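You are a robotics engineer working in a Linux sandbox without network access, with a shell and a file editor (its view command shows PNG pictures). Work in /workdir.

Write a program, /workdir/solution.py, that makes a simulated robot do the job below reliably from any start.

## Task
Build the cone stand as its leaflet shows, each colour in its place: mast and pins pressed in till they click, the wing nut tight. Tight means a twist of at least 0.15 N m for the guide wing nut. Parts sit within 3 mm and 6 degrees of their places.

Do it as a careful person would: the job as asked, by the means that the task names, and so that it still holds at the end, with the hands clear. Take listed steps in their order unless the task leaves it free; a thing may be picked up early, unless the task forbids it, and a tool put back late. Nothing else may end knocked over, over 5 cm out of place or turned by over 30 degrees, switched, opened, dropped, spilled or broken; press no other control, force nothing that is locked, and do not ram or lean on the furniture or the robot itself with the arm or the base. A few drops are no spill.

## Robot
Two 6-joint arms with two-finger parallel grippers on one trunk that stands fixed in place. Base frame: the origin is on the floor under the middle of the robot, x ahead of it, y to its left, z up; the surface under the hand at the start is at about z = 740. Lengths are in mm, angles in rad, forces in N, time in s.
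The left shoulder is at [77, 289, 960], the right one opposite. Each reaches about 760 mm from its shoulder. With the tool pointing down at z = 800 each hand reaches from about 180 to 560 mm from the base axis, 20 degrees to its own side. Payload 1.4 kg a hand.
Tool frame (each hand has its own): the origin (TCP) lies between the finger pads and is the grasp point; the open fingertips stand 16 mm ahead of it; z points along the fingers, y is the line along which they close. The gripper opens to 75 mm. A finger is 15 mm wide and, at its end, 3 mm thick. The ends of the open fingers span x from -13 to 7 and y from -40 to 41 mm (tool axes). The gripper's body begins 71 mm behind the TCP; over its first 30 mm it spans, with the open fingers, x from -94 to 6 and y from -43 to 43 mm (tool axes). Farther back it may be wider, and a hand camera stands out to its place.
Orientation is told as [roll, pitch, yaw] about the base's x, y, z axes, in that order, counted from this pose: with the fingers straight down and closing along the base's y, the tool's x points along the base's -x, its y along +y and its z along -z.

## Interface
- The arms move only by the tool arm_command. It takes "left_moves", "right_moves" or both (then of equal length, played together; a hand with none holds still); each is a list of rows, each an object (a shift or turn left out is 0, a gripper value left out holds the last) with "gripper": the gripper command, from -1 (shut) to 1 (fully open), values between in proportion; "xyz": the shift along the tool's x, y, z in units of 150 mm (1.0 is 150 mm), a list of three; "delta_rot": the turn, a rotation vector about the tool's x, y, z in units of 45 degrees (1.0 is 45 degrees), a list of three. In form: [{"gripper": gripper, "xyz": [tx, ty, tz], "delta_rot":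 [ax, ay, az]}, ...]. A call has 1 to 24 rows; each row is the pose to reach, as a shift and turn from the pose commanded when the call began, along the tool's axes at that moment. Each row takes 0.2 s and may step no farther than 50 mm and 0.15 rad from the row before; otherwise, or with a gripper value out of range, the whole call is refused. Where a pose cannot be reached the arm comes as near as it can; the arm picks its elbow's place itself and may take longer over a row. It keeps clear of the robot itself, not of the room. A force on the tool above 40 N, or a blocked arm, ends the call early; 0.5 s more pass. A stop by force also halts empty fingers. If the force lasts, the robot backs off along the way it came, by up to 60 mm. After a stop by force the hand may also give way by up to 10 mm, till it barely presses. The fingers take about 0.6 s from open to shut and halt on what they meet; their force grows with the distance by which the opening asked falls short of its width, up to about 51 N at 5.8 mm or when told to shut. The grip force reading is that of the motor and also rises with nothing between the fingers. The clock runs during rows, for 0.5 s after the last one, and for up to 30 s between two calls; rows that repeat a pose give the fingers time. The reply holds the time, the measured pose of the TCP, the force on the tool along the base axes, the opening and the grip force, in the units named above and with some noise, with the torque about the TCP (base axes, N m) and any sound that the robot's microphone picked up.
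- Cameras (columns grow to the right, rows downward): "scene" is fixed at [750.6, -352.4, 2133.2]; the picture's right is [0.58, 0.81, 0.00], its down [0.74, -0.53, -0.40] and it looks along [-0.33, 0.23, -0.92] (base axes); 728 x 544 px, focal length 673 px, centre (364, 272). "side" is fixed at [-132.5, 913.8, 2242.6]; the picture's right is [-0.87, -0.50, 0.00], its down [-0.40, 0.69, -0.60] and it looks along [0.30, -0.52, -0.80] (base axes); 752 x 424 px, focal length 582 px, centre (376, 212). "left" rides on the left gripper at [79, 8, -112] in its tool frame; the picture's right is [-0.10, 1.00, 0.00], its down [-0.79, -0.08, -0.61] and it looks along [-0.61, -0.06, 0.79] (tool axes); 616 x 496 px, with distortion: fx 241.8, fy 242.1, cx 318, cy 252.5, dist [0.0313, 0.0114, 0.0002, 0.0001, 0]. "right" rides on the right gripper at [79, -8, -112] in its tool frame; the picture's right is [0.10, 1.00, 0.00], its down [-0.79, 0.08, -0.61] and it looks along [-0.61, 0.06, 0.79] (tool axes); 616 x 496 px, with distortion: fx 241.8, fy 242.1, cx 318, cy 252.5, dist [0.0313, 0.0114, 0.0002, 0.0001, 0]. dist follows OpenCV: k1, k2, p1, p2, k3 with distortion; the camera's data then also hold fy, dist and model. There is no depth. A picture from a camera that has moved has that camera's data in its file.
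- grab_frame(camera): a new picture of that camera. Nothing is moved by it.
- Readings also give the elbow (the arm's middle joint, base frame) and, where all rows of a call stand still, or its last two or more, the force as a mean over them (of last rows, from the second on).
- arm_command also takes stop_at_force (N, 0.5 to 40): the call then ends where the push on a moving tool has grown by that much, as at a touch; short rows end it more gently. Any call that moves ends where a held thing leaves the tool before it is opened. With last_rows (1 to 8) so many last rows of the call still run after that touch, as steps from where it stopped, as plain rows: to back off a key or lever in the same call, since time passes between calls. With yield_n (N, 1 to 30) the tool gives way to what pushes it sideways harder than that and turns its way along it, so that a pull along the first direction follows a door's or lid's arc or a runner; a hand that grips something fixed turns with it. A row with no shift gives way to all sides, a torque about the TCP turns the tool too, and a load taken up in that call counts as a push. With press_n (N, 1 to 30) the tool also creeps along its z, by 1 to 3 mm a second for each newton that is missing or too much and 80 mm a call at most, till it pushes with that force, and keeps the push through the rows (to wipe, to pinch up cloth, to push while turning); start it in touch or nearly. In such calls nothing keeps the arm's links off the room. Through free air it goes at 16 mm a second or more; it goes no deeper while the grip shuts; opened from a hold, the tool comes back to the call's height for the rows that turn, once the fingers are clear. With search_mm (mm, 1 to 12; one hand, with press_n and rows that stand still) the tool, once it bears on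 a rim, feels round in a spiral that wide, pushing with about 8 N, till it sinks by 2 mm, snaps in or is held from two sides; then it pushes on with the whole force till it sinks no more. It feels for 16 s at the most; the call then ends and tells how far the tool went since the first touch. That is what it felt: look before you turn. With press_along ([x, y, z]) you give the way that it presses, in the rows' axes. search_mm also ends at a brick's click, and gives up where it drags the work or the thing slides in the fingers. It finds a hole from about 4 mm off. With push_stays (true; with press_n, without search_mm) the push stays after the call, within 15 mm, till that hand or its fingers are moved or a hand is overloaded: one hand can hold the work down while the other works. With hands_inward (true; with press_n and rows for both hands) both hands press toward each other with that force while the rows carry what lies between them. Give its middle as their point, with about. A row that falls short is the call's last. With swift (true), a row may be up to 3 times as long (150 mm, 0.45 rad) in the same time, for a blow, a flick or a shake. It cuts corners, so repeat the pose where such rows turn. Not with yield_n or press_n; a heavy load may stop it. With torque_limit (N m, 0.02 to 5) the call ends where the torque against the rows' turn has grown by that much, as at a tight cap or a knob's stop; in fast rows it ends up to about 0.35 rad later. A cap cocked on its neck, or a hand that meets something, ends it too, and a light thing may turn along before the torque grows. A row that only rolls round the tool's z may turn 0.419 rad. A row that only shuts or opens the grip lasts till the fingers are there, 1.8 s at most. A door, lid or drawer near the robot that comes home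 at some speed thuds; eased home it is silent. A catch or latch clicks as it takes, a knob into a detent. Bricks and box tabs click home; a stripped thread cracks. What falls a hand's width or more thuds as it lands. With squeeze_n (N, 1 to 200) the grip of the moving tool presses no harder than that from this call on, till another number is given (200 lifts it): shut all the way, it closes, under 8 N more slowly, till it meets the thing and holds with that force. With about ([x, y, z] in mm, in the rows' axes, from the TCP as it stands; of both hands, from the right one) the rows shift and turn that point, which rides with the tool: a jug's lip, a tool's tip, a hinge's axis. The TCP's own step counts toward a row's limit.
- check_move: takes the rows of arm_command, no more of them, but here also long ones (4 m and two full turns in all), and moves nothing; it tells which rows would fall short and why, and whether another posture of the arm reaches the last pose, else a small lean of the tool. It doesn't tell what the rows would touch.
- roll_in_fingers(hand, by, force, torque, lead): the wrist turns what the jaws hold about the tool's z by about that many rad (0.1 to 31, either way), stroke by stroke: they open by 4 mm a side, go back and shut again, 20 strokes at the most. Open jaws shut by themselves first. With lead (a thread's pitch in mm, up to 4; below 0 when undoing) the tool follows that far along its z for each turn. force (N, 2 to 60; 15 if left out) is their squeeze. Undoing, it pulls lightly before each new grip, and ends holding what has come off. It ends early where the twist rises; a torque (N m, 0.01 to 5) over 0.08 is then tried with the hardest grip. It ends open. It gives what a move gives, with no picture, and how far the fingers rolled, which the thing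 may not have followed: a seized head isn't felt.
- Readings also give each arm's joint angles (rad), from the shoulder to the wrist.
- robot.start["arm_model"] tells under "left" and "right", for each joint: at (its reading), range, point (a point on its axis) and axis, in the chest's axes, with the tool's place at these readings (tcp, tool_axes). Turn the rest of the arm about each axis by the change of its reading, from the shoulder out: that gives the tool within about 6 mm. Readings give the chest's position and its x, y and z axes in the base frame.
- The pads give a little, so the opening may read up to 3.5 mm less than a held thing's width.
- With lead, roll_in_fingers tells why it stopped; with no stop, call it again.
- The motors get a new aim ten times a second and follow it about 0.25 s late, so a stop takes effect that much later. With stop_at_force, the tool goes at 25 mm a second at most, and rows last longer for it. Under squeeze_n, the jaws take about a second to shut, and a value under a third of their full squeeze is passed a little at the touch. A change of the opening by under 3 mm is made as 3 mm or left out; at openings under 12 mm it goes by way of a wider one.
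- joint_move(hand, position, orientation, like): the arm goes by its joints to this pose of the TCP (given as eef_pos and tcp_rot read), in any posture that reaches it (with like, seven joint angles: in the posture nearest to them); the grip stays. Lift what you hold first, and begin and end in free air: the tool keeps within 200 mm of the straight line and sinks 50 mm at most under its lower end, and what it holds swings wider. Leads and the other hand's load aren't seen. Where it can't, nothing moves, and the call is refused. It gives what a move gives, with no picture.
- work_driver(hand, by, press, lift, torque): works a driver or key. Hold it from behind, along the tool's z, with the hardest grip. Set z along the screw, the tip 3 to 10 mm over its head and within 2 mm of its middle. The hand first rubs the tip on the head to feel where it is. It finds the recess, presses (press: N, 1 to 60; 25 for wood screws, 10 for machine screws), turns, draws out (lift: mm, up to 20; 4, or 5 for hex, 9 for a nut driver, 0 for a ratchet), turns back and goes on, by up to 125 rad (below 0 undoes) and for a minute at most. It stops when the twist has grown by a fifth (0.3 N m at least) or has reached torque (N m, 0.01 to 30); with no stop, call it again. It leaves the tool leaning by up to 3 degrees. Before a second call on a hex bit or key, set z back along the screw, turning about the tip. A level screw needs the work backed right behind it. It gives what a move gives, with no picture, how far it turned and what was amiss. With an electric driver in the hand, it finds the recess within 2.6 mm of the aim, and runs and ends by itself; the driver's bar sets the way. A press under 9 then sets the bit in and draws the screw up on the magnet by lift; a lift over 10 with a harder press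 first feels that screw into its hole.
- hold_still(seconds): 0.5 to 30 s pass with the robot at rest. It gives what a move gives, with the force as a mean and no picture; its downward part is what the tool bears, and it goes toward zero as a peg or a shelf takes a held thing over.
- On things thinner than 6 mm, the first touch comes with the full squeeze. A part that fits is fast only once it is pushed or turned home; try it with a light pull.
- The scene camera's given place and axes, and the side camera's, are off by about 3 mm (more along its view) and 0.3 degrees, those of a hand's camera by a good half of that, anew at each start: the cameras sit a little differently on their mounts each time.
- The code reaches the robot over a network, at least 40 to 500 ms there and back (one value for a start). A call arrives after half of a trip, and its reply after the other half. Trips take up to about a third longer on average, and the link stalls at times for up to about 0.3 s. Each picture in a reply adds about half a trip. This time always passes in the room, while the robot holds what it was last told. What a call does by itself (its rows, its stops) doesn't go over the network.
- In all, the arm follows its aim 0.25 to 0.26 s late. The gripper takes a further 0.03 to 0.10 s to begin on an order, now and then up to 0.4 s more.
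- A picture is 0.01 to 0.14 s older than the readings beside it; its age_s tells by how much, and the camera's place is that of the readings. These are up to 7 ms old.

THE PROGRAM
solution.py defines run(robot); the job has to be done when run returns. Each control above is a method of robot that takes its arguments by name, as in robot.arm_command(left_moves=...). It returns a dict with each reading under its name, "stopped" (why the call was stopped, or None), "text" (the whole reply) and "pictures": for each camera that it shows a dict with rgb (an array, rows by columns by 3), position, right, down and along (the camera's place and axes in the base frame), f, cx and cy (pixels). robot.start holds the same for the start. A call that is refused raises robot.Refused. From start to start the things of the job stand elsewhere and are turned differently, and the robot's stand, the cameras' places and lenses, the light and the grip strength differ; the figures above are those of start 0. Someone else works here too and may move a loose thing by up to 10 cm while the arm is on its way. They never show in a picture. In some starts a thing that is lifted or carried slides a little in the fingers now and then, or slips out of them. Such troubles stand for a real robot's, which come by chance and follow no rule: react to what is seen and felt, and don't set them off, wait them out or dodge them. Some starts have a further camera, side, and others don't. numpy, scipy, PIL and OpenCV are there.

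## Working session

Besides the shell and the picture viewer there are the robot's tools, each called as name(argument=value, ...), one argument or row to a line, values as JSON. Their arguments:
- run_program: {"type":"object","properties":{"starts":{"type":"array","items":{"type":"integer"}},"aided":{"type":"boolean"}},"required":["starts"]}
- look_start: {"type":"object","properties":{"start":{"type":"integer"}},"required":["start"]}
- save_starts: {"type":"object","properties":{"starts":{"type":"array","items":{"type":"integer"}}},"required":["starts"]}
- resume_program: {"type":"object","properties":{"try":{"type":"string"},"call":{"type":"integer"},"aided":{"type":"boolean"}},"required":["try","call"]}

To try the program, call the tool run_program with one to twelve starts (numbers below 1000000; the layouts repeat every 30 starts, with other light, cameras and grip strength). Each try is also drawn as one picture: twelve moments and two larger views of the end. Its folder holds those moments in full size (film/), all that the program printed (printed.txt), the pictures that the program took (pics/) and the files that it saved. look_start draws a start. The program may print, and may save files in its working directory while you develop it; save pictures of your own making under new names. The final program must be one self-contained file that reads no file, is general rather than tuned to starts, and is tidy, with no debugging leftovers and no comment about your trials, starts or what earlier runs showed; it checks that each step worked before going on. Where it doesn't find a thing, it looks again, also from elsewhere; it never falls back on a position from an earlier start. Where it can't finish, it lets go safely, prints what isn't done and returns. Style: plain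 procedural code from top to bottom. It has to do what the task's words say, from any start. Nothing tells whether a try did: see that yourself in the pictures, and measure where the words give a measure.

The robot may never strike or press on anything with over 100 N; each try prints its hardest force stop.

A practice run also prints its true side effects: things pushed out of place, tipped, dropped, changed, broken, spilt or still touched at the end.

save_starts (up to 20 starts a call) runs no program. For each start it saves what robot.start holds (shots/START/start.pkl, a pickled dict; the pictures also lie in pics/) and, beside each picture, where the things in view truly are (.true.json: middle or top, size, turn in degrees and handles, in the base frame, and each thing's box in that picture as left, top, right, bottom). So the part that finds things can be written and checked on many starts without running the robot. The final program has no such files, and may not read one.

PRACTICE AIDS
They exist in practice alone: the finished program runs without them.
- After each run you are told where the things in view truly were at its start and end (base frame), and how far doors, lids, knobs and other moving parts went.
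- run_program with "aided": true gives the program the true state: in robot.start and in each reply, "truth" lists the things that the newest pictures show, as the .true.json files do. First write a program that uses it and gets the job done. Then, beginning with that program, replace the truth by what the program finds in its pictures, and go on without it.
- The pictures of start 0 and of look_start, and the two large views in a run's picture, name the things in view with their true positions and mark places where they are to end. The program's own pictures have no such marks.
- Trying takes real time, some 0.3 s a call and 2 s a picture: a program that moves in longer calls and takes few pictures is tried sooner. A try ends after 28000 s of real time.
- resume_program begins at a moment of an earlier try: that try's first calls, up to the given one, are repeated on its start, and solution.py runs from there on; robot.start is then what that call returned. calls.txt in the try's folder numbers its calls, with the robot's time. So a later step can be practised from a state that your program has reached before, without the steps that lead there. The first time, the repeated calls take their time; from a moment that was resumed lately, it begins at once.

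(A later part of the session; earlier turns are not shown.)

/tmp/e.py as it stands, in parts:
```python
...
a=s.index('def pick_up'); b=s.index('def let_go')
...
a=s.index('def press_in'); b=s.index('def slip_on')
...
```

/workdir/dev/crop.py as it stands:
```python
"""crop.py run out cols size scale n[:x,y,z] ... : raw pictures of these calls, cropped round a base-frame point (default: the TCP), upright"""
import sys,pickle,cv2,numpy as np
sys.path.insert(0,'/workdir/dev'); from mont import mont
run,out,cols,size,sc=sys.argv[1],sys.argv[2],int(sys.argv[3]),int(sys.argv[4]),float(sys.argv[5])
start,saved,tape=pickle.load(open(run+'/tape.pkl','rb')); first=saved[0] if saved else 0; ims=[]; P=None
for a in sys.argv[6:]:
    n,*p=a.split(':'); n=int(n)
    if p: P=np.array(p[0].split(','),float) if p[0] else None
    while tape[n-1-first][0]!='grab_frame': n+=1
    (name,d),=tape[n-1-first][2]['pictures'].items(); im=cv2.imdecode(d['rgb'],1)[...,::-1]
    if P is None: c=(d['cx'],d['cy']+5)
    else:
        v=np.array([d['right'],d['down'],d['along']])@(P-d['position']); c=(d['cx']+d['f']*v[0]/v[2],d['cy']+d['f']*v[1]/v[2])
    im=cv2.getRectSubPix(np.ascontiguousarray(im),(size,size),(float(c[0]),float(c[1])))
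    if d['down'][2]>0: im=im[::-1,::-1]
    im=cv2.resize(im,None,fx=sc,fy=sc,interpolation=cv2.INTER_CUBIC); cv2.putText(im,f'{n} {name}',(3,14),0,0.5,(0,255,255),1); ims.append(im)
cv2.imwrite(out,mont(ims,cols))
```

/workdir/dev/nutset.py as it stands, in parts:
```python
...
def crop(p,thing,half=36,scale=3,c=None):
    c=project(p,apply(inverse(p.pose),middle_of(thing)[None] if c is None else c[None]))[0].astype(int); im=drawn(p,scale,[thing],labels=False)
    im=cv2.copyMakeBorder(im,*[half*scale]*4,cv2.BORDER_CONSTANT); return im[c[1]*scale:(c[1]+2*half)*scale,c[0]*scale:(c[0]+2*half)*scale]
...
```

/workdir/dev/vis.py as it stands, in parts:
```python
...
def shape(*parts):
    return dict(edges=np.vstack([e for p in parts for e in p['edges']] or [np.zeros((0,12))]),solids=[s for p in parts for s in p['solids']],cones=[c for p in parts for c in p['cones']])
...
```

```bash
cd /workdir && python3 - <<'E'
import subprocess
import pickle
P='618,83,988'
subprocess.run(f'python3 dev/crop.py runs/035_start6 /tmp/a.jpg 6 110 2.4 185:{P} 187 198 209 220 231 242 253 264 275 286 306 319 337 368 400 438 465 466',shell=True)
E
sed -n '/^\[186\]/,/^\[215\]/p;/^\[268\]/,/^\[296\]/p' runs/035_start6/log.txt | cut -c1-150 | grep -v "  off"; grep -n "'nut'" src/b_shapes.py; sed -n '/def nut/,/^$/p' src/b_shapes.py
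```

```text
[186]     l 6  t 332.3 [620.6, 85.7, 1007.2] F [2.9, -1.4, 1.1] M [0.06, 0.07, 0.06] w 48.2 0.1 stops so far: 1
[186] CHECKPOINT round cpu 62 wall 699
[187]     l 2  t 333.3 [619.6, 86.5, 1005.1] F [0.5, -0.8, -0.5] M [-0.06, -0.09, 0.05] w 48.2 0.0 stops so far: 1
[189]     l 1 {'squeeze_n': 12} t 335.2 [619.0, 87.0, 1005.1] F [2.4, -1.2, 0.6] M [0.03, 0.04, 0.03] w 34.3 12.3 stops so far: 1
[190]     l 15 {'torque_limit': 0.15} t 339.2 [617.0, 91.0, 1007.6] F [-10.6, 0.4, -0.7] M [0.0, -0.11, 0.11] w 34.3 12.1 stops so far: 1
[190]    stroke w 34.3 twist 0.12 at -65 of -65 False
[191]     l 3  t 340.3 [617.0, 90.4, 1008.4] F [3.8, -0.6, 3.0] M [0.06, -0.06, 0.01] w 34.3 11.8 stops so far: 1
[192]     l 1  t 341.7 [616.8, 90.0, 1008.3] F [-3.6, -0.1, -1.8] M [-0.01, -0.02, 0.01] w 48.5 0.0 stops so far: 1
[193]     l 14  t 345.1 [616.3, 83.3, 999.4] F [-10.1, 6.9, -4.3] M [-0.01, -0.01, -0.07] w 48.5 0.0 stops so far: 1
[194]     l 2  t 346.0 [617.2, 82.9, 1000.6] F [1.1, -1.1, 1.0] M [0.0, 0.01, -0.02] w 48.5 0.0 stops so far: 1
[195]     l 1 {'squeeze_n': 12} t 349.3 [617.2, 82.9, 1002.2] F [-0.1, 0.2, 0.4] M [-0.01, 0.07, -0.03] w 12.9 7.4 stops so far: 1
[196]     l 20 {'torque_limit': 0.15} t 356.3 [616.6, 91.4, 1007.4] F [-7.3, 0.8, -2.6] M [0.02, 0.03, 0.07] w 12.9 8.3 stops so far: 1
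[196]    stroke w 12.9 twist 0.08 at -65 of -65 False
[197]     l 3  t 357.4 [616.4, 91.0, 1007.9] F [3.8, -0.3, 0.8] M [0.01, 0.09, 0.01] w 12.9 7.7 stops so far: 1
[198]     l 1  t 358.4 [616.4, 91.0, 1007.9] F [3.3, -0.7, 0.7] M [0.0, 0.04, -0.01] w 47.9 0.0 stops so far: 1
[199]     l 14  t 361.8 [616.4, 81.7, 1003.3] F [-7.2, 5.8, -3.7] M [-0.06, -0.01, -0.06] w 47.9 0.0 stops so far: 1
[201]     l 1 {'squeeze_n': 12} t 363.7 [616.4, 82.7, 1002.5] F [4.9, -2.5, 2.7] M [0.02, 0.01, -0.06] w 34.3 12.1 stops so far: 1
[202]     l 20 {'torque_limit': 0.15} t 371.1 [616.3, 92.1, 1007.5] F [-1.3, -1.2, -0.2] M [0.03, -0.04, 0.05] w 34.0 11.6 stops so far: 1
[202]    stroke w 34.0 twist 0.06 at -65 of -65 False
[203]     l 3  t 372.3 [616.0, 91.6, 1007.8] F [1.9, -0.8, 0.0] M [0.05, -0.02, -0.01] w 34.0 11.8 stops so far: 1
[204]     l 1  t 373.2 [616.3, 91.4, 1003.6] F [2.5, -0.5, 0.2] M [0.0, -0.01, -0.05] w 47.9 0.0 stops so far: 1
[205]     l 14  t 376.6 [618.0, 82.6, 1001.5] F [-6.6, 4.9, -3.0] M [-0.06, -0.02, -0.08] w 47.9 0.1 stops so far: 1
[206]     l 1 {'squeeze_n': 12} t 379.7 [617.8, 83.1, 1001.3] F [-6.2, 4.0, -0.1] M [-0.02, -0.1, -0.02] w 12.9 9.6 stops so far: 1
[207]     l 20 {'torque_limit': 0.15} t 387.5 [616.8, 90.9, 1006.4] F [-8.4, -1.2, -0.3] M [-0.07, -0.03, 0.05] w 12.9 9.0 stops so far: 1
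[207]    stroke w 12.9 twist 0.06 at -65 of -65 False
[208]     l 3  t 388.6 [616.9, 90.2, 1007.3] F [6.7, -0.9, 2.7] M [0.04, 0.01, 0.0] w 12.9 9.9 stops so far: 1
[209]     l 1  t 390.5 [616.5, 89.5, 1007.1] F [0.9, -0.7, 0.0] M [0.01, 0.01, 0.02] w 47.9 0.0 stops so far: 1
[210]     l 14  t 393.9 [617.9, 82.8, 1002.0] F [-7.8, 5.7, -3.3] M [-0.07, -0.03, -0.05] w 47.9 0.1 stops so far: 1
[212]     l 1 {'squeeze_n': 12} t 395.6 [617.8, 84.0, 1001.2] F [-7.4, 4.8, -0.1] M [-0.05, -0.13, 0.06] w 34.3 8.6 stops so far: 1
[213]     l 20 {'torque_limit': 0.15} t 402.9 [616.6, 91.2, 1007.1] F [-3.9, -1.2, -1.0] M [-0.02, 0.03, 0.03] w 34.3 7.4 stops so far: 1
[213]    stroke w 34.3 twist 0.04 at -65 of -65 False
[214]     l 4  t 404.8 [616.4, 90.5, 1007.3] F [-5.4, 0.4, -2.7] M [-0.05, 0.0, -0.07] w 34.0 11.3 stops so far: 1
[215]     l 1  t 406.6 [616.2, 89.8, 1007.2] F [-0.3, 0.2, 0.5] M [-0.03, 0.03, -0.02] w 47.9 0.1 stops so far: 1
[268]     l 20 {'torque_limit': 0.15} t 558.6 [616.5, 91.8, 1000.1] F [-9.0, -0.5, -4.2] M [0.05, -0.1, 0.04] w 34.0 10.0 stops so far: 1
[268]    stroke w 34.0 twist 0.06 at -65 of -65 False
[269]     l 3  t 559.8 [616.4, 91.4, 1000.3] F [-4.2, -1.1, -2.5] M [0.04, -0.1, -0.02] w 34.0 10.3 stops so far: 1
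[270]     l 1  t 561.6 [616.0, 90.6, 1000.4] F [-0.1, -0.3, 0.4] M [-0.02, -0.02, 0.0] w 47.9 0.0 stops so far: 1
[271]     l 14  t 565.0 [618.4, 82.3, 999.9] F [-0.3, 0.8, -0.5] M [0.03, 0.0, -0.05] w 47.9 0.0 stops so far: 1
[272]     l 1 {'squeeze_n': 12} t 568.5 [619.0, 83.8, 1003.3] F [-6.8, 4.2, 0.3] M [-0.09, -0.01, -0.03] w 3.0 27.8 stops so far: 1
[273]     l 20 {'torque_limit': 0.15} t 576.2 [617.4, 89.5, 1008.6] F [-8.4, 0.3, -2.1] M [-0.08, -0.01, 0.03] w 3.0 27.7 stops so far: 1
[273]    stroke w 3.0 twist 0.03 at -65 of -65 False
[274]     l 3  t 577.4 [617.1, 88.6, 1009.7] F [12.7, -1.1, 4.9] M [0.09, 0.16, 0.0] w 3.0 27.5 stops so far: 1
[275]     l 1  t 579.2 [616.9, 88.1, 1009.2] F [-1.0, 0.2, -0.2] M [-0.02, -0.01, 0.05] w 48.5 0.1 stops so far: 1
[276]     l 14  t 582.7 [617.6, 82.0, 999.2] F [-1.5, 0.7, 0.1] M [-0.05, 0.07, -0.08] w 48.5 0.1 stops so far: 1
[278]     l 1 {'squeeze_n': 12} t 584.6 [617.9, 83.2, 996.0] F [5.6, -2.9, 3.3] M [-0.03, 0.05, -0.02] w 35.3 9.7 stops so far: 1
[279]     l 20 {'torque_limit': 0.15} t 592.8 [617.1, 91.1, 1001.6] F [-8.7, -0.4, -2.8] M [0.02, -0.12, 0.07] w 35.3 9.6 stops so far: 1
[279]    stroke w 35.3 twist 0.08 at -65 of -65 False
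[280]     l 3  t 594.0 [617.1, 90.4, 1002.0] F [7.8, -1.3, 2.3] M [0.07, -0.02, 0.0] w 35.3 9.4 stops so far: 1
[281]     l 1  t 595.8 [616.7, 89.3, 1001.7] F [0.9, -0.2, -0.2] M [0.03, -0.01, 0.02] w 48.2 0.1 stops so far: 1
[282]     l 14  t 599.1 [617.9, 83.8, 999.4] F [-8.9, 6.9, -4.3] M [-0.07, -0.04, -0.06] w 48.2 0.0 stops so far: 1
[283]     l 1 {'squeeze_n': 12} t 602.7 [619.1, 84.3, 1001.6] F [-6.5, 4.2, -0.1] M [-0.02, -0.13, 0.02] w 3.0 27.3 stops so far: 1
[284]     l 20 {'torque_limit': 0.15} t 610.1 [617.3, 89.5, 1006.8] F [-9.0, -0.1, -1.0] M [-0.07, 0.02, 0.1] w 3.0 27.2 stops so far: 1
[284]    stroke w 3.0 twist 0.10 at -65 of -65 False
[285]     l 3  t 611.2 [617.1, 88.5, 1007.4] F [7.2, -0.5, 2.5] M [0.08, 0.1, -0.02] w 3.0 27.3 stops so far: 1
[286]     l 1  t 612.6 [617.0, 88.2, 1007.0] F [-4.5, 0.7, -1.4] M [0.0, -0.02, 0.02] w 47.9 0.0 stops so far: 1
[287]     l 14  t 616.0 [616.2, 83.0, 998.8] F [-7.5, 4.8, -3.0] M [-0.02, 0.0, -0.07] w 47.9 0.1 stops so far: 1
[289]     l 1 {'squeeze_n': 12} t 617.7 [617.1, 82.9, 998.8] F [0.1, 0.6, 0.3] M [-0.05, -0.02, -0.02] w 35.0 10.9 stops so far: 1
[290]     l 20 {'torque_limit': 0.15} t 625.0 [616.7, 91.4, 1004.1] F [-4.8, -0.4, -2.2] M [0.01, -0.13, 0.05] w 35.0 11.0 stops so far: 1
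[290]    stroke w 35.0 twist 0.06 at -65 of -65 False
[291]     l 3  t 626.2 [616.3, 90.8, 1004.2] F [-9.3, 0.7, -4.7] M [0.02, -0.03, -0.02] w 35.0 10.4 stops so far: 1
[292]     l 1  t 628.0 [616.1, 90.3, 1004.5] F [0.8, 0.5, 0.4] M [0.01, 0.0, 0.03] w 47.9 0.1 stops so far: 1
[293]     l 14  t 631.4 [618.5, 81.1, 999.1] F [-7.6, 5.8, -3.8] M [-0.03, -0.03, -0.06] w 47.9 0.1 stops so far: 1
[294]     l 1 {'squeeze_n': 12} t 633.9 [618.2, 81.7, 990.4] F [2.7, -1.8, 0.7] M [0.09, 0.12, -0.01] w 20.8 11.7 stops so far: 1
[295]     l 20 {'torque_limit': 0.15} t 636.0 [618.5, 86.2, 1003.2] F [-5.9, 3.5, 0.0] M [0.05, -0.04, 0.05] w 3.0 13.3 stops so far: 1 stopped in row
[295]    stroke w 3.0 twist 0.04 at 15 of -65 stopped in row 3 (left hand): the held thing left the tool; the commanded pose is now the measured one
[295] CHECKPOINT stiff cpu 64 wall 1391
[296]     l 1 {'squeeze_n': 200} t 637.5 [618.4, 85.3, 1003.4] F [0.5, -1.2, 0.3] M [0.08, -0.05, -0.06] w 2.6 57.0 stops so far: 1
209:    'nut': model(cone(0, 7.1, 8.2, 7.1, 'chrome', bore=3.1), round_hole(3.1, 0, -1), round_hole(3.1, 8.2),
```

View /tmp/a.jpg

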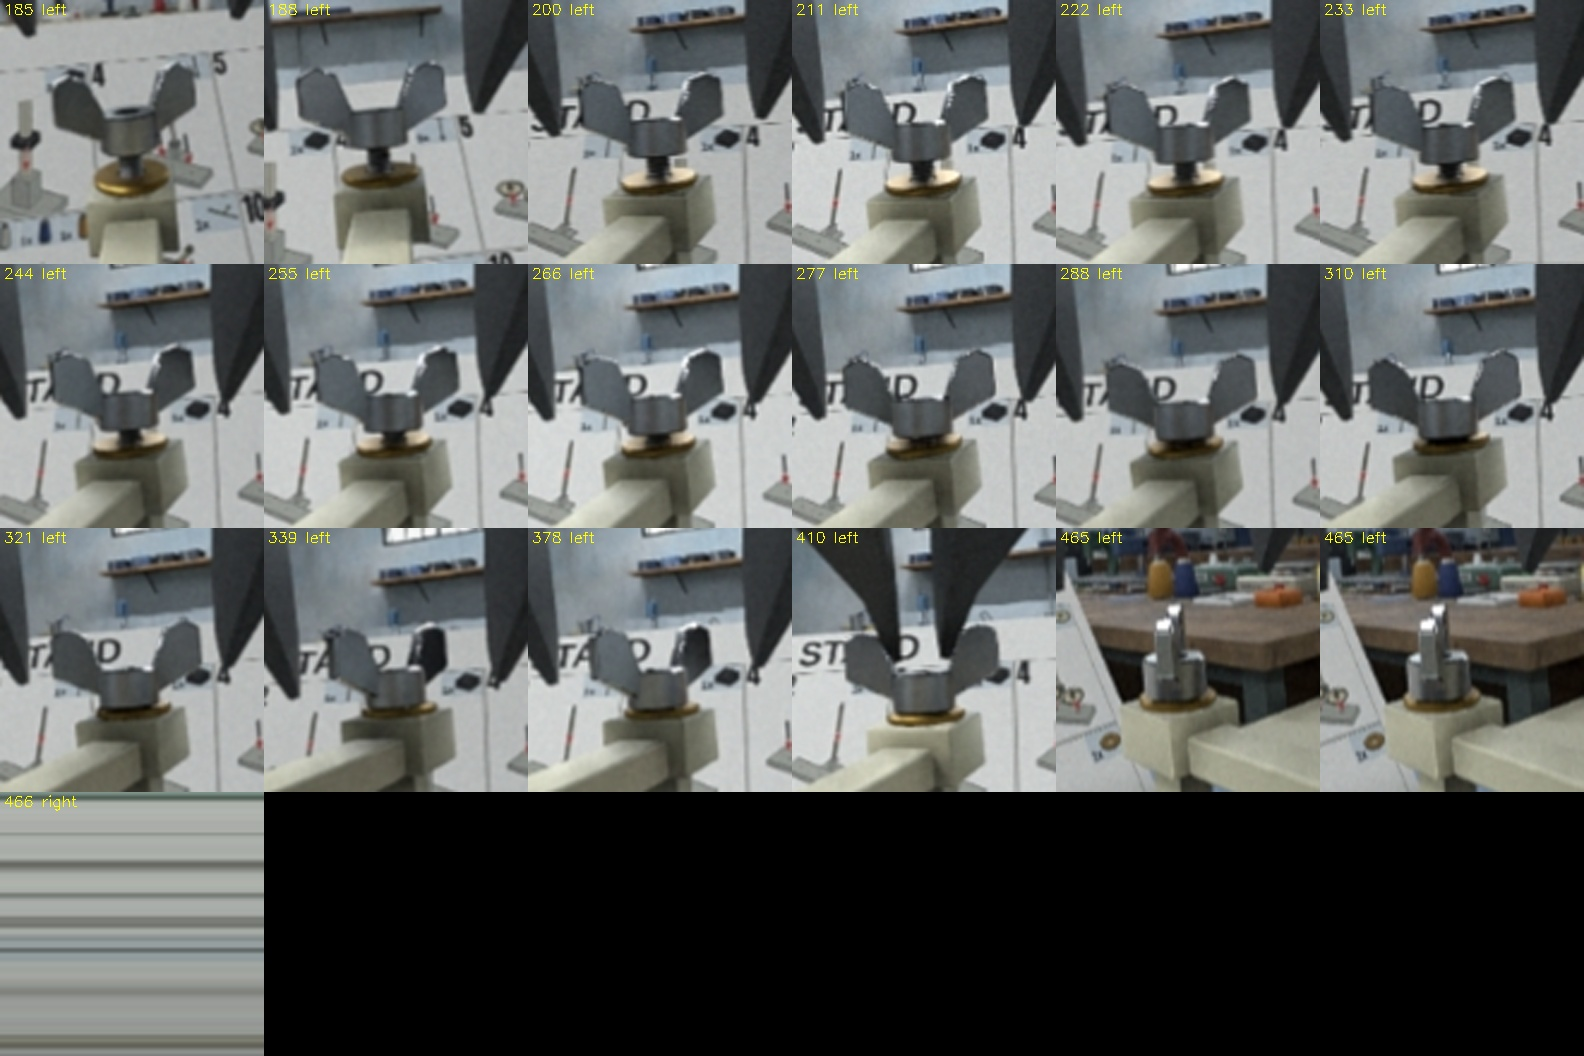

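```bash
cd /workdir && grep -v "   off" runs/035_start7/log.txt | sed -n '/STEP washer/,/missed by/p' | cut -c1-150 | head -120
```

```text
[102] STEP washer
[103]   fit scene guid:0.88/104
[103] PLAN washer left 16 1.2 [ 297.8 -309.3  767.8] [179.9  49.7 105.9]
[104]     r 17  t 217.3 [309.4, -394.3, 1141.5] F [2.1, 1.0, 1.6] M [-0.03, -0.05, -0.08] w 28.0 0.1
[105]     l 14  t 222.0 [419.2, -142.9, 1014.4] F [-2.5, 2.9, -0.7] M [-0.03, 0.06, -0.05] w 32.3 0.1
[106]     l 14  t 225.4 [277.6, -285.6, 808.0] F [0.4, -0.6, 1.4] M [0.08, 0.0, 0.02] w 32.3 0.1
[107]   fit left wash:0.79/27
[107] moved [ 0.5  0.1 -0.4] [ 0.  -0.1  0.1] [0.29 0.62 0.34 0.67 0.65 9.55]
[108]     l 4  t 227.0 [281.3, -305.9, 787.9] F [-3.8, 7.4, 1.3] M [-0.09, -0.1, -0.02] w 32.3 0.0
[109]   fit left wash:0.83/28
[109] moved [ 0.6  0.1 -0.6] [-0.2 -0.2 -0. ] [0.24 0.59 0.26 0.65 0.62 9.54]
[110]     l 3  t 228.5 [283.7, -314.2, 780.7] F [-1.9, 7.4, 1.3] M [-0.06, -0.05, -0.03] w 32.3 0.1
[111]     l 2  t 229.5 [283.5, -317.0, 780.2] F [-2.1, 6.7, 1.7] M [-0.07, -0.03, -0.03] w 32.3 0.0
[111] off [ 0.3 -0.1  0.5] [-0.   0.3  0. ]
[112]     l 1 {'squeeze_n': 15} t 231.3 [282.5, -317.1, 779.5] F [-1.9, 3.5, 1.2] M [0.01, -0.01, -0.03] w 16.6 12.5
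[113]     l 5  t 232.9 [284.0, -318.9, 799.4] F [0.8, -2.7, -1.8] M [-0.04, -0.01, -0.02] w 16.2 10.6
[114]   fit left wash:0.82/30
[114] in hand [-1.4  0.  -1.1] [-0.  -0.5  0. ] [0.78 0.33 0.25 0.83 0.85 0.84]
[115]     l 11  t 236.7 [422.2, -188.0, 1011.2] F [-3.5, 6.5, -4.3] M [-0.1, -0.06, -0.08] w 16.2 10.1
[116]     l 11  t 239.4 [522.3, -46.2, 1021.4] F [-1.0, -0.9, 1.0] M [0.08, -0.02, 0.03] w 16.2 10.1
[117]   load 0.17 [-12.   0.  24.] [0. 0. 0.]
[117]   home washer 0.64 gain 0.39 [ 0.52 -0.   -1.28  0.   10.25 -0.08]
[117]   fit left wash:0.90/11
[117] in hand [-11.2   0.1  23.2] [-0.1  9.6  0. ] [2.77 0.39 0.7  1.22 3.94 1.22]
[117] rel [22.3   0.66 15.6 ] [2.8  0.57 0.76 1.24 3.94 1.49]
[118]     l 8  t 241.9 [494.3, -49.9, 1018.4] F [4.3, -3.8, 0.9] M [0.01, 0.07, -0.01] w 16.2 10.4
[119]   fit left wash:0.85/11
[119] in hand [-11.2   0.1  23.1] [-0.1  9.2  0.1] [2.7  0.38 0.57 1.16 3.7  1.21]
[119] rel [-0.42 -2.05 17.56] [2.73 0.44 0.64 1.16 3.7  1.48]
[120]     l 2  t 243.2 [495.1, -47.2, 1014.4] F [0.5, 0.6, -1.0] M [-0.01, 0.02, -0.03] w 16.2 10.3
[120] CHECKPOINT above washer cpu 52 wall 482
[121]     l 3  t 244.4 [494.2, -48.2, 1007.7] F [-2.4, 4.0, -0.9] M [-0.05, -0.02, -0.06] w 16.2 10.1
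[121]    sink [-0.73 -0.23  6.96]
[122]     l 3  t 245.5 [495.0, -47.9, 1003.9] F [0.3, -0.7, 1.5] M [0.06, 0.06, -0.05] w 16.2 10.3
[123]     l 4  t 246.9 [491.6, -45.7, 994.6] F [-0.4, 0.1, 2.7] M [0.0, 0.02, 0.0] w 16.2 10.6
[123]    sink [-3.83  2.58 -5.75]
[124]     l 4  t 248.3 [491.7, -45.4, 995.2] F [-0.1, 0.3, -1.0] M [0.0, 0.0, 0.01] w 16.2 10.2
[125]     l 1  t 249.3 [492.1, -45.0, 995.3] F [0.4, 0.3, -0.7] M [0.0, -0.02, 0.03] w 26.2 0.0
[126]     l 7  t 251.3 [458.0, -46.2, 1016.9] F [3.1, -3.1, 0.1] M [-0.03, 0.0, -0.08] w 26.2 0.1
[127]   home washer 0.74 gain 1.24 [-0.19  0.14 -9.53  0.53 -2.05 -0.17]
[127]   fit left 
[127] CONFIRM washer 0.00/0 -0.96 [-0.2  0.1 -9.5] [ 0.5 -2.  -0.2] [0.7  0.7  4.66 1.75 1.75 1.75]
[128]     l 20  t 256.3 [314.1, 396.4, 1144.8] F [1.7, -0.1, 2.5] M [0.03, -0.07, 0.07] w 26.2 0.1
[129]     r 17  t 260.3 [533.1, -39.4, 1058.5] F [-6.2, -3.5, -4.9] M [-0.03, 0.02, -0.01] w 28.0 0.1
[130]   home washer -0.24 gain 0.14 [-0.22 -0.2  -3.33  0.35 -2.15  0.51]
[130]   fit right 
[130] CONFIRM washer 0.00/0 -0.97 [-0.2 -0.2 -3.3] [ 0.3 -2.2  0.5] [0.7  0.7  4.66 1.75 1.75 1.75]
[131]     r 2  t 261.9 [535.0, -37.6, 1060.2] F [5.6, 2.7, 2.8] M [-0.02, 0.09, 0.07] w 28.0 0.1
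[132]   home washer -0.24 gain 0.15 [-0.63  0.06 -3.16  1.09 -1.29  0.76]
[132]   fit right 
[132] CONFIRM washer 0.00/0 -0.97 [-0.6  0.1 -3.2] [ 1.1 -1.3  0.8] [0.7  0.7  4.66 1.75 1.75 1.75]
[132]   home washer -0.24 gain 0.13 [ 1.01  1.23 -0.84 -3.42 -3.7  -0.17]
[132]   fit right wash:0.62/48
[132] CAUGHT? 0.62/48 [-2.8 -1.1  0.6] [15.7 -9.5 -2. ]
[132] TROUBLE the washer has caught on its way down
[132] CHECKPOINT trouble cpu 54 wall 515
[133]   fit scene 
[133] PLAN washer right 14 1.6 [528.7 -48.8 989.8] [ 165.4   55.4 -162.1]
[134]     r 9  t 266.0 [497.1, -73.0, 1013.1] F [3.1, 3.2, 1.9] M [-0.05, 0.06, -0.02] w 32.0 0.0
[135]   fit right wash:0.46/33
[135] moved [0.2 0.1 0.2] [ 1.2 -0.8 -1. ] [1.13 1.05 0.64 2.57 2.62 6.1 ]
[136]     r 4  t 267.8 [509.4, -58.4, 991.9] F [-3.9, -2.5, -0.9] M [0.03, 0.11, 0.03] w 32.0 0.0
[137]   fit right wash:0.61/33
[137] moved [ 0.5  0.8 -0.1] [ 3.  -2.8 -0.2] [0.95 0.72 0.6  1.96 2.12 5.69]
[138]     r 3  t 269.4 [522.3, -51.1, 995.0] F [0.5, -0.4, 1.7] M [-0.07, 0.05, 0.05] w 32.0 0.1
[139]     r 3  t 270.6 [521.6, -49.4, 988.0] F [0.3, -0.4, 1.7] M [-0.02, 0.04, 0.02] w 32.0 0.0
[139] off [0.1 0.6 0.7] [ 0.1 -0.2 -0. ]
[140]     r 1 {'squeeze_n': 15} t 272.0 [521.3, -50.0, 986.4] F [-0.4, -1.2, 3.2] M [0.03, -0.08, -0.05] w 22.6 9.2
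[141]     r 1  t 272.9 [521.3, -50.0, 986.4] F [0.7, 0.0, 1.5] M [0.04, 0.02, -0.02] w 32.5 0.0
[142]     r 7  t 274.9 [493.0, -69.9, 1007.0] F [2.1, 2.5, 0.8] M [0.06, -0.05, -0.1] w 32.5 0.0
[142] TROUBLE the washer was missed by the fingers
```

```bash
cd /workdir && for s in 22 3 2; do echo == $s; grep -v "   off" runs/035_start$s/log.txt | sed -n '/STEP nut/,/Traceback/p' | cut -c1-150 | grep -v "    [lr] [0-9]*  t"; done; sed -n '/^\[40[3-9]\]/p;/^\[41[0-2]\]/p' runs/035_start6/log.txt | cut -c1-150
```

```text
== 22
[131] STEP nut
[132]   fit scene wash:0.58/5
[132] HUNT nut
[136]   fit scene wash:0.76/14
[139]   fit right boar:0.48/9
[139]   fit right nut:0.62/86
[141]   fit right base:0.81/302 boar:0.89/34 rack:0.68/342 mast:0.81/140 guid:0.75/230 dish:0.83/52 dish:0.39/27 gold:0.81/22 blue:0.63/24 whit:0.65/2
[141]   home nut 0.56 gain 0.39 [  0.56   0.11   0.91  -2.12  -0.84 -14.37]
[141]   fit right nut:0.78/130
[141] PLAN nut right 43 2.2 [ 326.4 -222.4  757. ] [ 179.8   -9.2 -123.6]
[143]   fit right nut:0.74/107
[143] moved [-0.2 -0.   0. ] [0.6 0.  0.4] [0.22 0.68 0.31 1.2  0.74 1.28]
[145]   fit right nut:0.75/112
[145] moved [-0.2 -0.2 -0.2] [1.  0.5 0.4] [0.17 0.63 0.25 1.04 0.61 1.18]
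[151] off [-1.1 -0.3 -3.4] [0.  0.1 0. ]
[152]     r 1 {'squeeze_n': 30} t 321.2 [323.7, -218.3, 759.2] F [-1.2, 4.1, 14.6] M [-0.03, -0.06, 0.04] w 23.0 26.7
[154] Traceback (most recent call last):
== 3
[119] STEP nut
[120]   fit scene 
[120] HUNT nut
[124]   fit scene wash:0.89/21
[126]   fit right 
[128]   fit right pin:0.50/90
[128]   fit right nut:0.42/108
[131]   fit right base:0.82/327 boar:0.88/47 rack:0.70/302 mast:0.82/119 guid:0.26/12 dish:0.88/47 dish:0.88/74 dish:0.86/90 gold:0.87/79 blue:0.85/29
[131]   home nut 0.29 gain 0.40 [  0.09  -0.33  -0.66  -5.62 -16.04   9.06]
[131]   fit right nut:0.09/89
[134]   fit right 
[136]   fit right 
[136]   fit right nut:0.43/102
[139]   fit right base:0.91/23 boar:0.89/176 hold:0.89/36 hold:0.90/41 coll:0.85/45 pin:0.79/115 pin:0.87/139 pad:0.89/129 pad:0.89/144 pad:0.89/102
[139]   home nut 0.38 gain 0.21 [  0.09  -0.38   0.55 -12.69   0.42 -21.08]
[139]   fit right nut:0.10/66
[141]   fit right 
[143]   fit right 
[143]   fit right nut:0.42/97
[145]   fit right coll:0.87/113
[145]   home nut 0.48 gain 0.23 [  1.19   0.11  -0.78 -14.53 -17.12  10.44]
[145]   fit right nut:0.10/97
[147]   fit right 
[149]   fit right 
[152]   fit right 
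[152]   fit right nut:0.90/13
[154]   fit right coll:0.86/103
[154]   home nut 0.38 gain 0.19 [ 1.77 -0.19  1.67 -2.66  8.77 -8.29]
[154]   fit right nut:0.51/49
[154] Traceback (most recent call last):
== 2
[143] STEP nut
[144]   fit scene wash:0.88/21
[144] HUNT nut
[149]   fit scene wash:0.89/21
[151]   fit right 
[151]   fit right nut:0.77/102
[153]   fit right boar:0.89/66 hold:0.80/49 pin:0.79/144 pad:0.89/29
[153]   home nut 0.57 gain 0.20 [-0.61  1.15  0.1  -1.39  0.41 -3.01]
[153]   fit right nut:0.71/135
[153] Traceback (most recent call last):
[403]     l 1 {'squeeze_n': 12} t 807.4 [617.0, 75.7, 1005.7] F [-0.5, 0.1, 0.1] M [0.01, -0.03, 0.0] w 0.0 8.1 stops so far: 1 stopped in row 1 (left
[404]     l 19 {'torque_limit': 0.15} t 813.0 [618.8, 90.7, 1006.4] F [1.4, -1.1, 1.2] M [-0.01, 0.01, 0.05] w 0.0 8.3 stops so far: 1
[404]    stroke w 0.0 twist 0.05 at -65 of -65 False
[405]     l 3  t 814.1 [618.2, 90.2, 1007.0] F [-3.8, 0.4, -1.0] M [0.0, -0.03, 0.0] w 0.0 7.6 stops so far: 1
[406]     l 1  t 819.7 [617.6, 88.6, 1008.2] F [2.8, -0.6, 2.2] M [0.03, 0.21, 0.03] w 8.6 0.0 stops so far: 1
[407]     l 14  t 823.0 [619.4, 84.3, 1002.8] F [-5.9, 4.6, -3.6] M [0.07, -0.03, -0.11] w 8.9 0.1 stops so far: 1
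[407]       off [1.81 1.63 5.8 ]
[408]     l 3  t 824.2 [620.0, 83.8, 1002.2] F [-2.8, 2.7, 0.6] M [0.01, 0.06, -0.12] w 8.9 0.0 stops so far: 1
[408]       off [2.44 1.12 5.19]
[409]     l 3  t 825.4 [619.8, 83.6, 1002.0] F [-5.5, 5.3, 1.2] M [0.0, 0.0, -0.04] w 9.2 0.0 stops so far: 1
[411]     l 1 {'squeeze_n': 12} t 826.5 [619.4, 82.1, 1000.2] F [-5.2, 4.2, -2.0] M [0.07, -0.09, 0.0] w 0.0 43.7 stops so far: 1
[412]     l 20 {'torque_limit': 0.15} t 832.2 [620.6, 90.2, 1004.7] F [-7.6, -0.2, -1.3] M [-0.04, -0.05, 0.01] w 0.0 43.7 stops so far: 1
[412]    stroke w 0.0 twist 0.01 at -66 of -65 False
```

```bash
cd /workdir && python3 dev/crop.py runs/035_start7 /tmp/a.jpg 6 130 2 114 117 119 127 130:532,-45,980 132 && python3 dev/crop.py runs/035_start22 /tmp/b.jpg 6 173 1.5 139:326,-222,745 141 143 145 && python3 dev/crop.py runs/035_start2 /tmp/c.jpg 4 390 1 151 153 && python3 dev/crop.py runs/035_start3 /tmp/d.jpg 4 390 1 124 128 && python3 - <<'E'
import cv2,numpy as np
ims=[cv2.imread(f'/tmp/{k}.jpg') for k in 'abcd']
ims[2]=np.hstack([ims[2][:,:780],ims[3][:,:780]]); ims=ims[:3]
W=max(i.shape[1] for i in ims)
cv2.imwrite('/tmp/a.jpg',np.vstack([np.pad(i,((0,0),(0,W-i.shape[1]),(0,0))) for i in ims]))
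E
```

```text
(no output)
```

View /tmp/a.jpg

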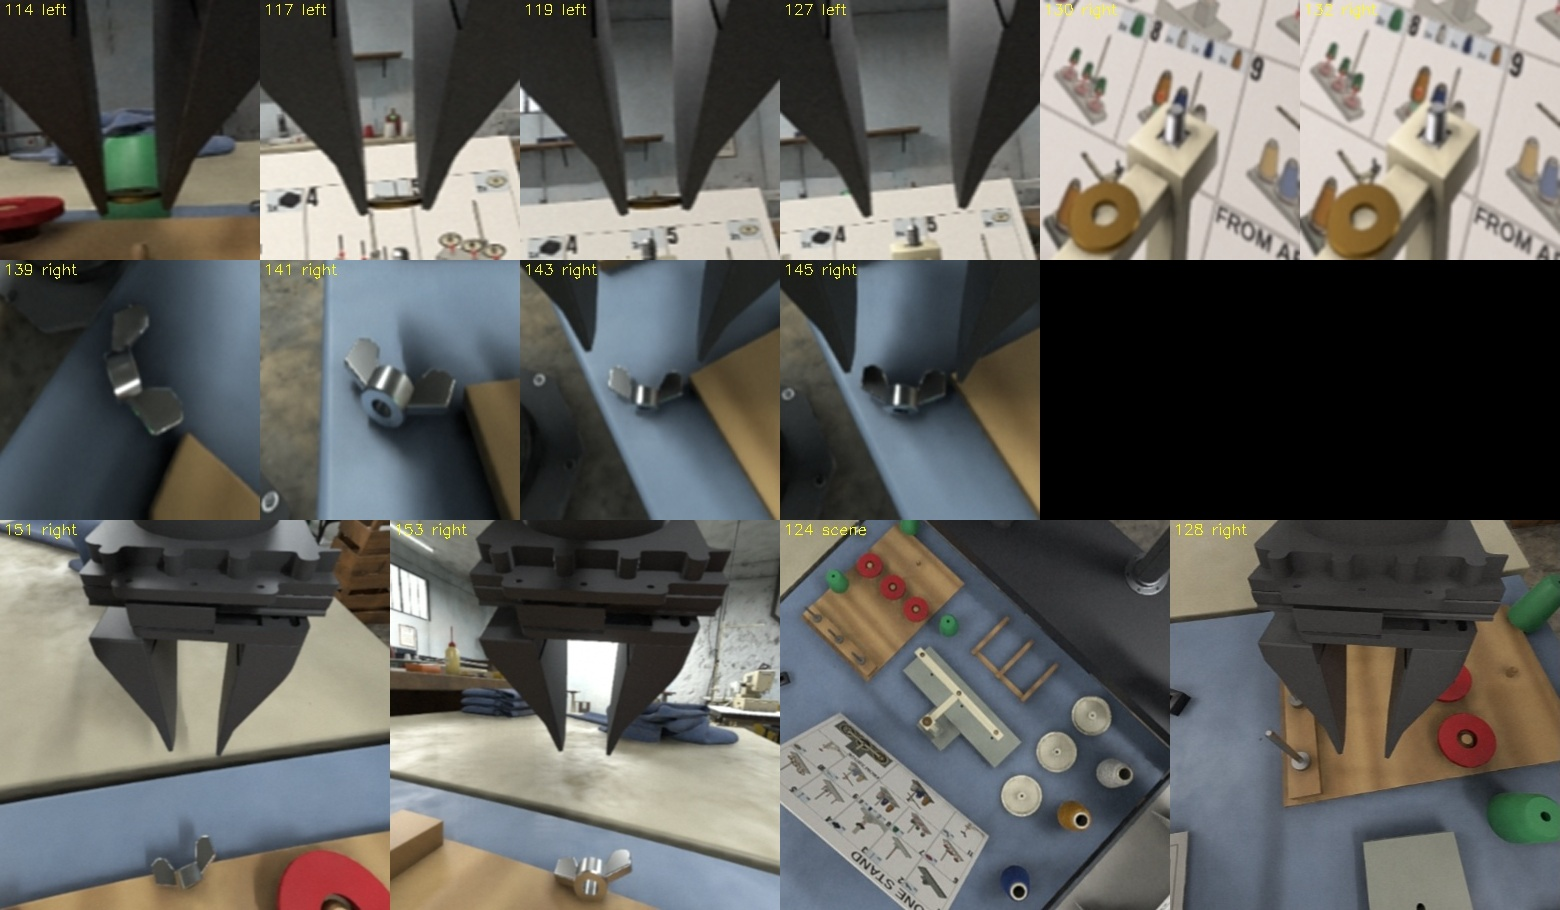

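```bash
cd /workdir && python3 dev/crop.py runs/035_start3 /tmp/a.jpg 1 330 2.6 124:400,-330,740 && python3 dev/crop.py runs/035_start3 /tmp/b.jpg 2 430 1 126 134 141 147 && python3 - <<'E'
import cv2,numpy as np
a,b=cv2.imread('/tmp/a.jpg'),cv2.imread('/tmp/b.jpg'); H=max(a.shape[0],b.shape[0])
cv2.imwrite('/tmp/a.jpg',np.hstack([np.pad(i,((0,H-i.shape[0]),(0,0),(0,0))) for i in (a,b)]))
E
sed -n '/^def search/,$p' src/c_vision.py; sed -n '/^def oddness/,/^def blur_for/p' src/c_vision.py
```

```text
def search(thing, pictures, centre, radius, rests=None, yaws=None, seeds=6):
    """Looks for the thing lying about. Returns guesses (score, pose, doubts), the best one first."""
    shape = thing.model
    centred = shift(*-shape.middle)
    pitch = float(np.clip(shape.radius / 9, 3, 12)) if thing.kind not in ('mast', 'guide', 'rack', 'pin') else 5.0
    x, y = np.meshgrid(*[np.arange(-r, r + 1, pitch) for r in np.broadcast_to(radius, 2)])
    places = np.c_[x.ravel(), y.ravel(), 0 * x.ravel()] + (*centre[:2], 0)
    fixture = shape.deck or thing.kind in ROUGH
    places = places if fixture else places[on_table(places)]
    places[:, Z] = TABLE if fixture else floor_under(places, thing)
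    for picture in pictures:
        mark_taken(picture, [other for other in known() if other is not thing and other.kind not in ('table', 'neighbours')
                             and not (other.kind == 'rack' and thing.kind in ('mast', 'guide'))])
    found = []
    for rest in (shape.rests if rests is None else rests) if len(places) else ():
        period = 2 * np.pi / (1 if abs(rest[Z, Z]) < 0.999 else shape.repeats or 1e9)
        turns = np.arange(0, period, np.clip(1.3 * pitch / shape.radius, 3 * DEG, 20 * DEG)) if yaws is None else yaws
        lying = shift(z=-apply(rest @ centred, shape.skin)[:, Z].min() - 30 * (thing.kind == 'table')) @ rest @ centred
        height = (lying @ np.r_[shape.middle, 1])[Z]
        fits = 0
        for picture in pictures:
            points = apply(inverse(picture.pose), places + (0, 0, height))
            pixels = project(picture, points)
            size = int(np.clip(0.3 * shape.radius * picture.lens.f[0] / np.abs(points[:, Z]).mean(), 2, 12))
            hints = cv2.dilate(likeness(picture, next(iter(shape.paint)), 1) * ~picture.taken, np.ones((size, size)))
            fits = fits + read_at(hints, pixels) * in_sight(picture, points, pixels)
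        likely = places if fixture else places[fits > 0.4 * fits.max()]
        likely = likely[world.random.permutation(len(likely))[:6000]]
        for yaw in turns if len(likely) else ():
            poses = shift(*likely.T) @ turn(Z, yaw) @ lying
            scores = in_lots(lambda lot: sum(colour_match(picture, shape, lot, blur_for(picture, likely[0], pitch / 2), 24)
                                             for picture in pictures), poses)
            poses = poses[np.argsort(-scores)[:30 + 1500 // len(turns)]]
            scores = match(pictures, shape, poses, pitch / 2)
            found += [(scores[i], poses[i].copy(), rest, height) for i in np.argsort(-scores)[:3 + 40 // len(turns)]]
    chosen = []
    for _, T, rest, height in sorted(found, key=lambda entry: -entry[0]):
        if len(chosen) < seeds and all(mismatch(shape, T, other) > 0.35 * min(shape.radius, 60) for other, _, _ in chosen):
            chosen.append((T, rest, height))
    return sorted((settle_guess(thing, pictures, *guess, pitch) for guess in chosen), key=lambda entry: -entry[0])


def mismatch(shape, A, B):
    """How far apart two poses of a shape are."""
    return np.linalg.norm(apply(A, shape.skin[::5]) - apply(B, shape.skin[::5]), axis=1).mean()


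def settle_guess(thing, pictures, T, rest, height, pitch):
    """Refines a guess. A thing may lean where it lies at the edge of a deck."""
    shape = thing.model
    middle = shift(*apply(T, shape.middle[None])[0])
    around = floor_under(apply(T, shape.skin[None] + 4 * round_about(4)[:, None]), thing)
    leans = np.ptp(around) > 0 and not shape.deck and thing.kind not in ('mast', *ROUGH)
    spread = doubt((0.7 * pitch, 0.7 * pitch, 0), (10 * leans, 10 * leans, np.clip(50 * pitch / shape.radius, 2, 12)))

    def poses(steps):
        return laid_down(thing, middle @ step_pose(steps) @ inverse(middle) @ T)

    def score(steps, scale):
        tried = poses(steps)
        centres = apply(tried, shape.middle[None])[:, 0]
        propped = np.maximum(centres[:, Z] - height - floor_under(centres, thing), 0) * leans
        unusual = 0.1 * (rest is not shape.rests[0] and thing.kind != 'nut')
        return match(pictures, shape, tried, 0.7 * pitch * scale) - unusual - 0.005 * propped - 0.08 * np.hypot(steps[:, 3], steps[:, 4])

    step, best = climb(score, np.diag(spread), rounds=12 if leans else 6)
    tilted = np.hypot(step[3], step[4]) > 5 * DEG
    step[3:5] *= tilted
    T = poses(step[None])[0]
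    lean = 6 if tilted else 3 if leans or thing.kind == 'nut' else 0.15
    sigmas = doubt((2, 2, 0.1 + lean / 4), (lean, lean, np.clip(150 / shape.radius, 1, 6)))
    return best, T, np.concatenate([np.sqrt(T[:3, :3].T ** 2 @ half ** 2) for half in (sigmas[:3], sigmas[3:])])
def oddness(picture):
    """Bare metal has no colour of its own: it is what stands out from the floor round it."""
    half = int(np.clip(30 * picture.lens.f[0] / (picture.pose[Z, 3] - TABLE), 5, 45))
    floor = tints(cv2.medianBlur(np.clip(picture.rgb, 0, 255).astype(np.uint8), 2 * half + 1).astype(np.float32))
    change = (picture.tints - floor) / np.float32((0.07, 0.09, 0.25))
    contrast = np.sum(np.square(change), -1)
    shaded = np.maximum(likeness(picture, 'wood'), 0.8 * likeness(picture, 'table')) * np.clip(2 - change[..., 2], 0.4, 1)
    coloured = np.max([likeness(picture, 'red'), likeness(picture, 'green'), 0.8 * shaded], 0)
    return contrast ** 2 / (1 + contrast ** 2) * (1 - coloured)


def likeness(picture, colour, blur=0):
    """For each pixel, from 0 to 1, how well it has that colour."""
    if (colour, blur) not in picture.maps:
        if blur:
            alike = cv2.GaussianBlur(likeness(picture, colour), (0, 0), blur)
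        elif colour.startswith('not '):
            alike = 1 - likeness(picture, colour[4:])
        elif colour == 'chrome':
            alike = likeness(picture, 'steel')
        elif colour == 'steel':
            alike = oddness(picture)
        else:
            mean, spread = np.array(COLOURS[colour], np.float32)
            alike = 1 / (1 + (np.sum(np.square((picture.tints - mean) / spread), -1) / 6) ** 3)
        picture.maps[colour, blur] = alike
    return picture.maps[colour, blur]


def grain(picture, blur=0):
    """Edges as vectors of twice their angle, of length 1 on a clear edge."""
    if blur not in picture.maps:
        if blur:
            picture.maps[blur] = cv2.GaussianBlur(grain(picture), (0, 0), blur) * np.float32(np.hypot(1, 0.9 * blur))
        else:
            gx, gy = (cv2.Scharr(picture.rgb, -1, dx, 1 - dx) / 32 for dx in (1, 0))
            peak = cv2.dilate(np.sum(gx * gx + gy * gy, -1), np.ones((3, 3))) + 60
            picture.maps[blur] = np.dstack([np.sum(gx * gx - gy * gy, -1), np.sum(2 * gx * gy, -1)]) / peak[..., None]
    return picture.maps[blur]


def outline(shape, eye, stride=1):
    """Edge samples (point, step) for one or many places of the eye, and which of them face it."""
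    edges = shape.edges[::stride]
    sight = unit(eye[..., None, :] - edges[:, :3])
    samples = [np.broadcast_to(edges[:, :6] * (1, 1, 1, stride, stride, stride), eye.shape[:-1] + (len(edges), 6))]
    facing = [np.maximum(np.sum(sight * edges[:, 6:9], -1), np.sum(sight * edges[:, 9:], -1)) > 0.12]
    for z0, r0, z1, r1 in shape.cones:
        count = int(np.clip((z1 - z0) / 1.5 / stride, 2, 40))
        u = (np.arange(count) + 0.5) / count
        cosine = (r0 + (r1 - r0) * (eye[..., Z] - z0) / (z1 - z0)) / np.maximum(np.hypot(eye[..., X], eye[..., Y]), 1e-6)
        for side in (1, -1):
            angle = np.arctan2(eye[..., Y], eye[..., X]) + side * np.arccos(np.clip(cosine, -1, 1))
            out = np.stack([np.cos(angle), np.sin(angle), 0 * angle], -1)[..., None, :]
            foot, rise = r0 * out + (0, 0, z0), (r1 - r0) * out + (0, 0, z1 - z0)
            samples.append(np.concatenate([foot + u[:, None] * rise, rise / count + 0 * u[:, None]], -1))
            facing.append(np.repeat((abs(cosine) < 0.98)[..., None], count, -1))
    return np.concatenate(samples, -2), np.concatenate(facing, -1)


def in_lots(function, poses):
    """Keeps the arrays small."""
    return np.concatenate([function(lot) for lot in np.array_split(poses, 1 + len(poses) // 300)])


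def colour_match(picture, shape, poses, blur=0, most=60):
    """For each pose, from -1 to 1, whether the shape's faces have their colours. Chrome that mirrors the floor looks like it."""
    views = inverse(picture.pose) @ poses
    eyes = inverse(views)[:, None, :3, 3]
    total, weight = 0, 1e-6
    for colour, spots in shape.paint.items():
        spots = spots[::1 + len(spots) // most]
        sight = unit(eyes - spots[:, :3])
        facing = np.sum(sight * spots[:, 3:], -1)
        rising = np.sum((2 * facing[..., None] * spots[:, 3:] - sight) * poses[:, None, Z, :3], -1)
        facing = np.clip(facing, 0, 0.6) * (np.clip(0.5 + 3 * rising, -0.3, 1) if colour == 'chrome' else 1)
        points = apply(views, spots[:, :3])
        pixels = project(picture, points)
        counts = facing * in_sight(picture, points, pixels) * ~read_at(picture.taken, pixels)
        total = total + np.sum(counts * (2 * read_at(likeness(picture, colour, blur), pixels) - 1), 1)
        weight = weight + abs(facing).sum(1)
    return total / weight


def edge_match(picture, shape, poses, blur=0):
    """For each pose, up to 1, whether the shape's edges are there."""
    views = inverse(picture.pose) @ poses
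    samples, facing = outline(shape, inverse(views)[:, :3, 3], 1 + len(shape.edges) // 160)
    points = apply(views, samples[..., :3])
    pixels = project(picture, points)
    along = project(picture, apply(views, samples[..., :3] + samples[..., 3:])) - pixels
    length = np.linalg.norm(along, axis=-1) + 1e-6
    edge = read_at(grain(picture, blur), pixels)
    agrees = (edge[..., 0] * (along[..., 1] ** 2 - along[..., 0] ** 2) - 2 * edge[..., 1] * along[..., 0] * along[..., 1])
    weight = facing * np.sqrt(length)
    counts = weight * in_sight(picture, points, pixels) * ~read_at(picture.taken, pixels)
    return np.sum(counts * np.clip(agrees / length ** 2, -0.3, 1), 1) / (weight.sum(1) + 1e-6)


def mark_taken(picture, things):
    """Marks the pixels that these things account for. A deck stays free but for its edges."""
    taken = np.zeros(picture.depth.shape, np.uint8)
    for thing in things:
        view = inverse(picture.pose) @ pose(thing)
        if thing.model.deck:
            samples, facing = outline(thing.model, inverse(view)[:3, 3])
            ends = apply(view, samples[facing, None, :3] + samples[facing, None, 3:] * np.array([[-0.5], [0.5]]))
            cv2.polylines(taken, project(picture, ends[ends[:, 0, Z] > 20]).round().astype(np.int32), False, 1, 2)
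        for _, corners in thing.model.solids[bool(thing.model.deck):]:
            points = apply(view, corners + 8 * (thing.kind in ROUGH) * np.sign(corners - corners.mean(0)))
            if points[:, Z].min() > 20:
                hull = cv2.convexHull(project(picture, points).round().astype(np.int32))
                cv2.fillConvexPoly(taken, hull, 1)
                cv2.polylines(taken, [hull], True, 1, 2)
    picture.taken = taken > 0


def blur_for(picture, place, spread):
```

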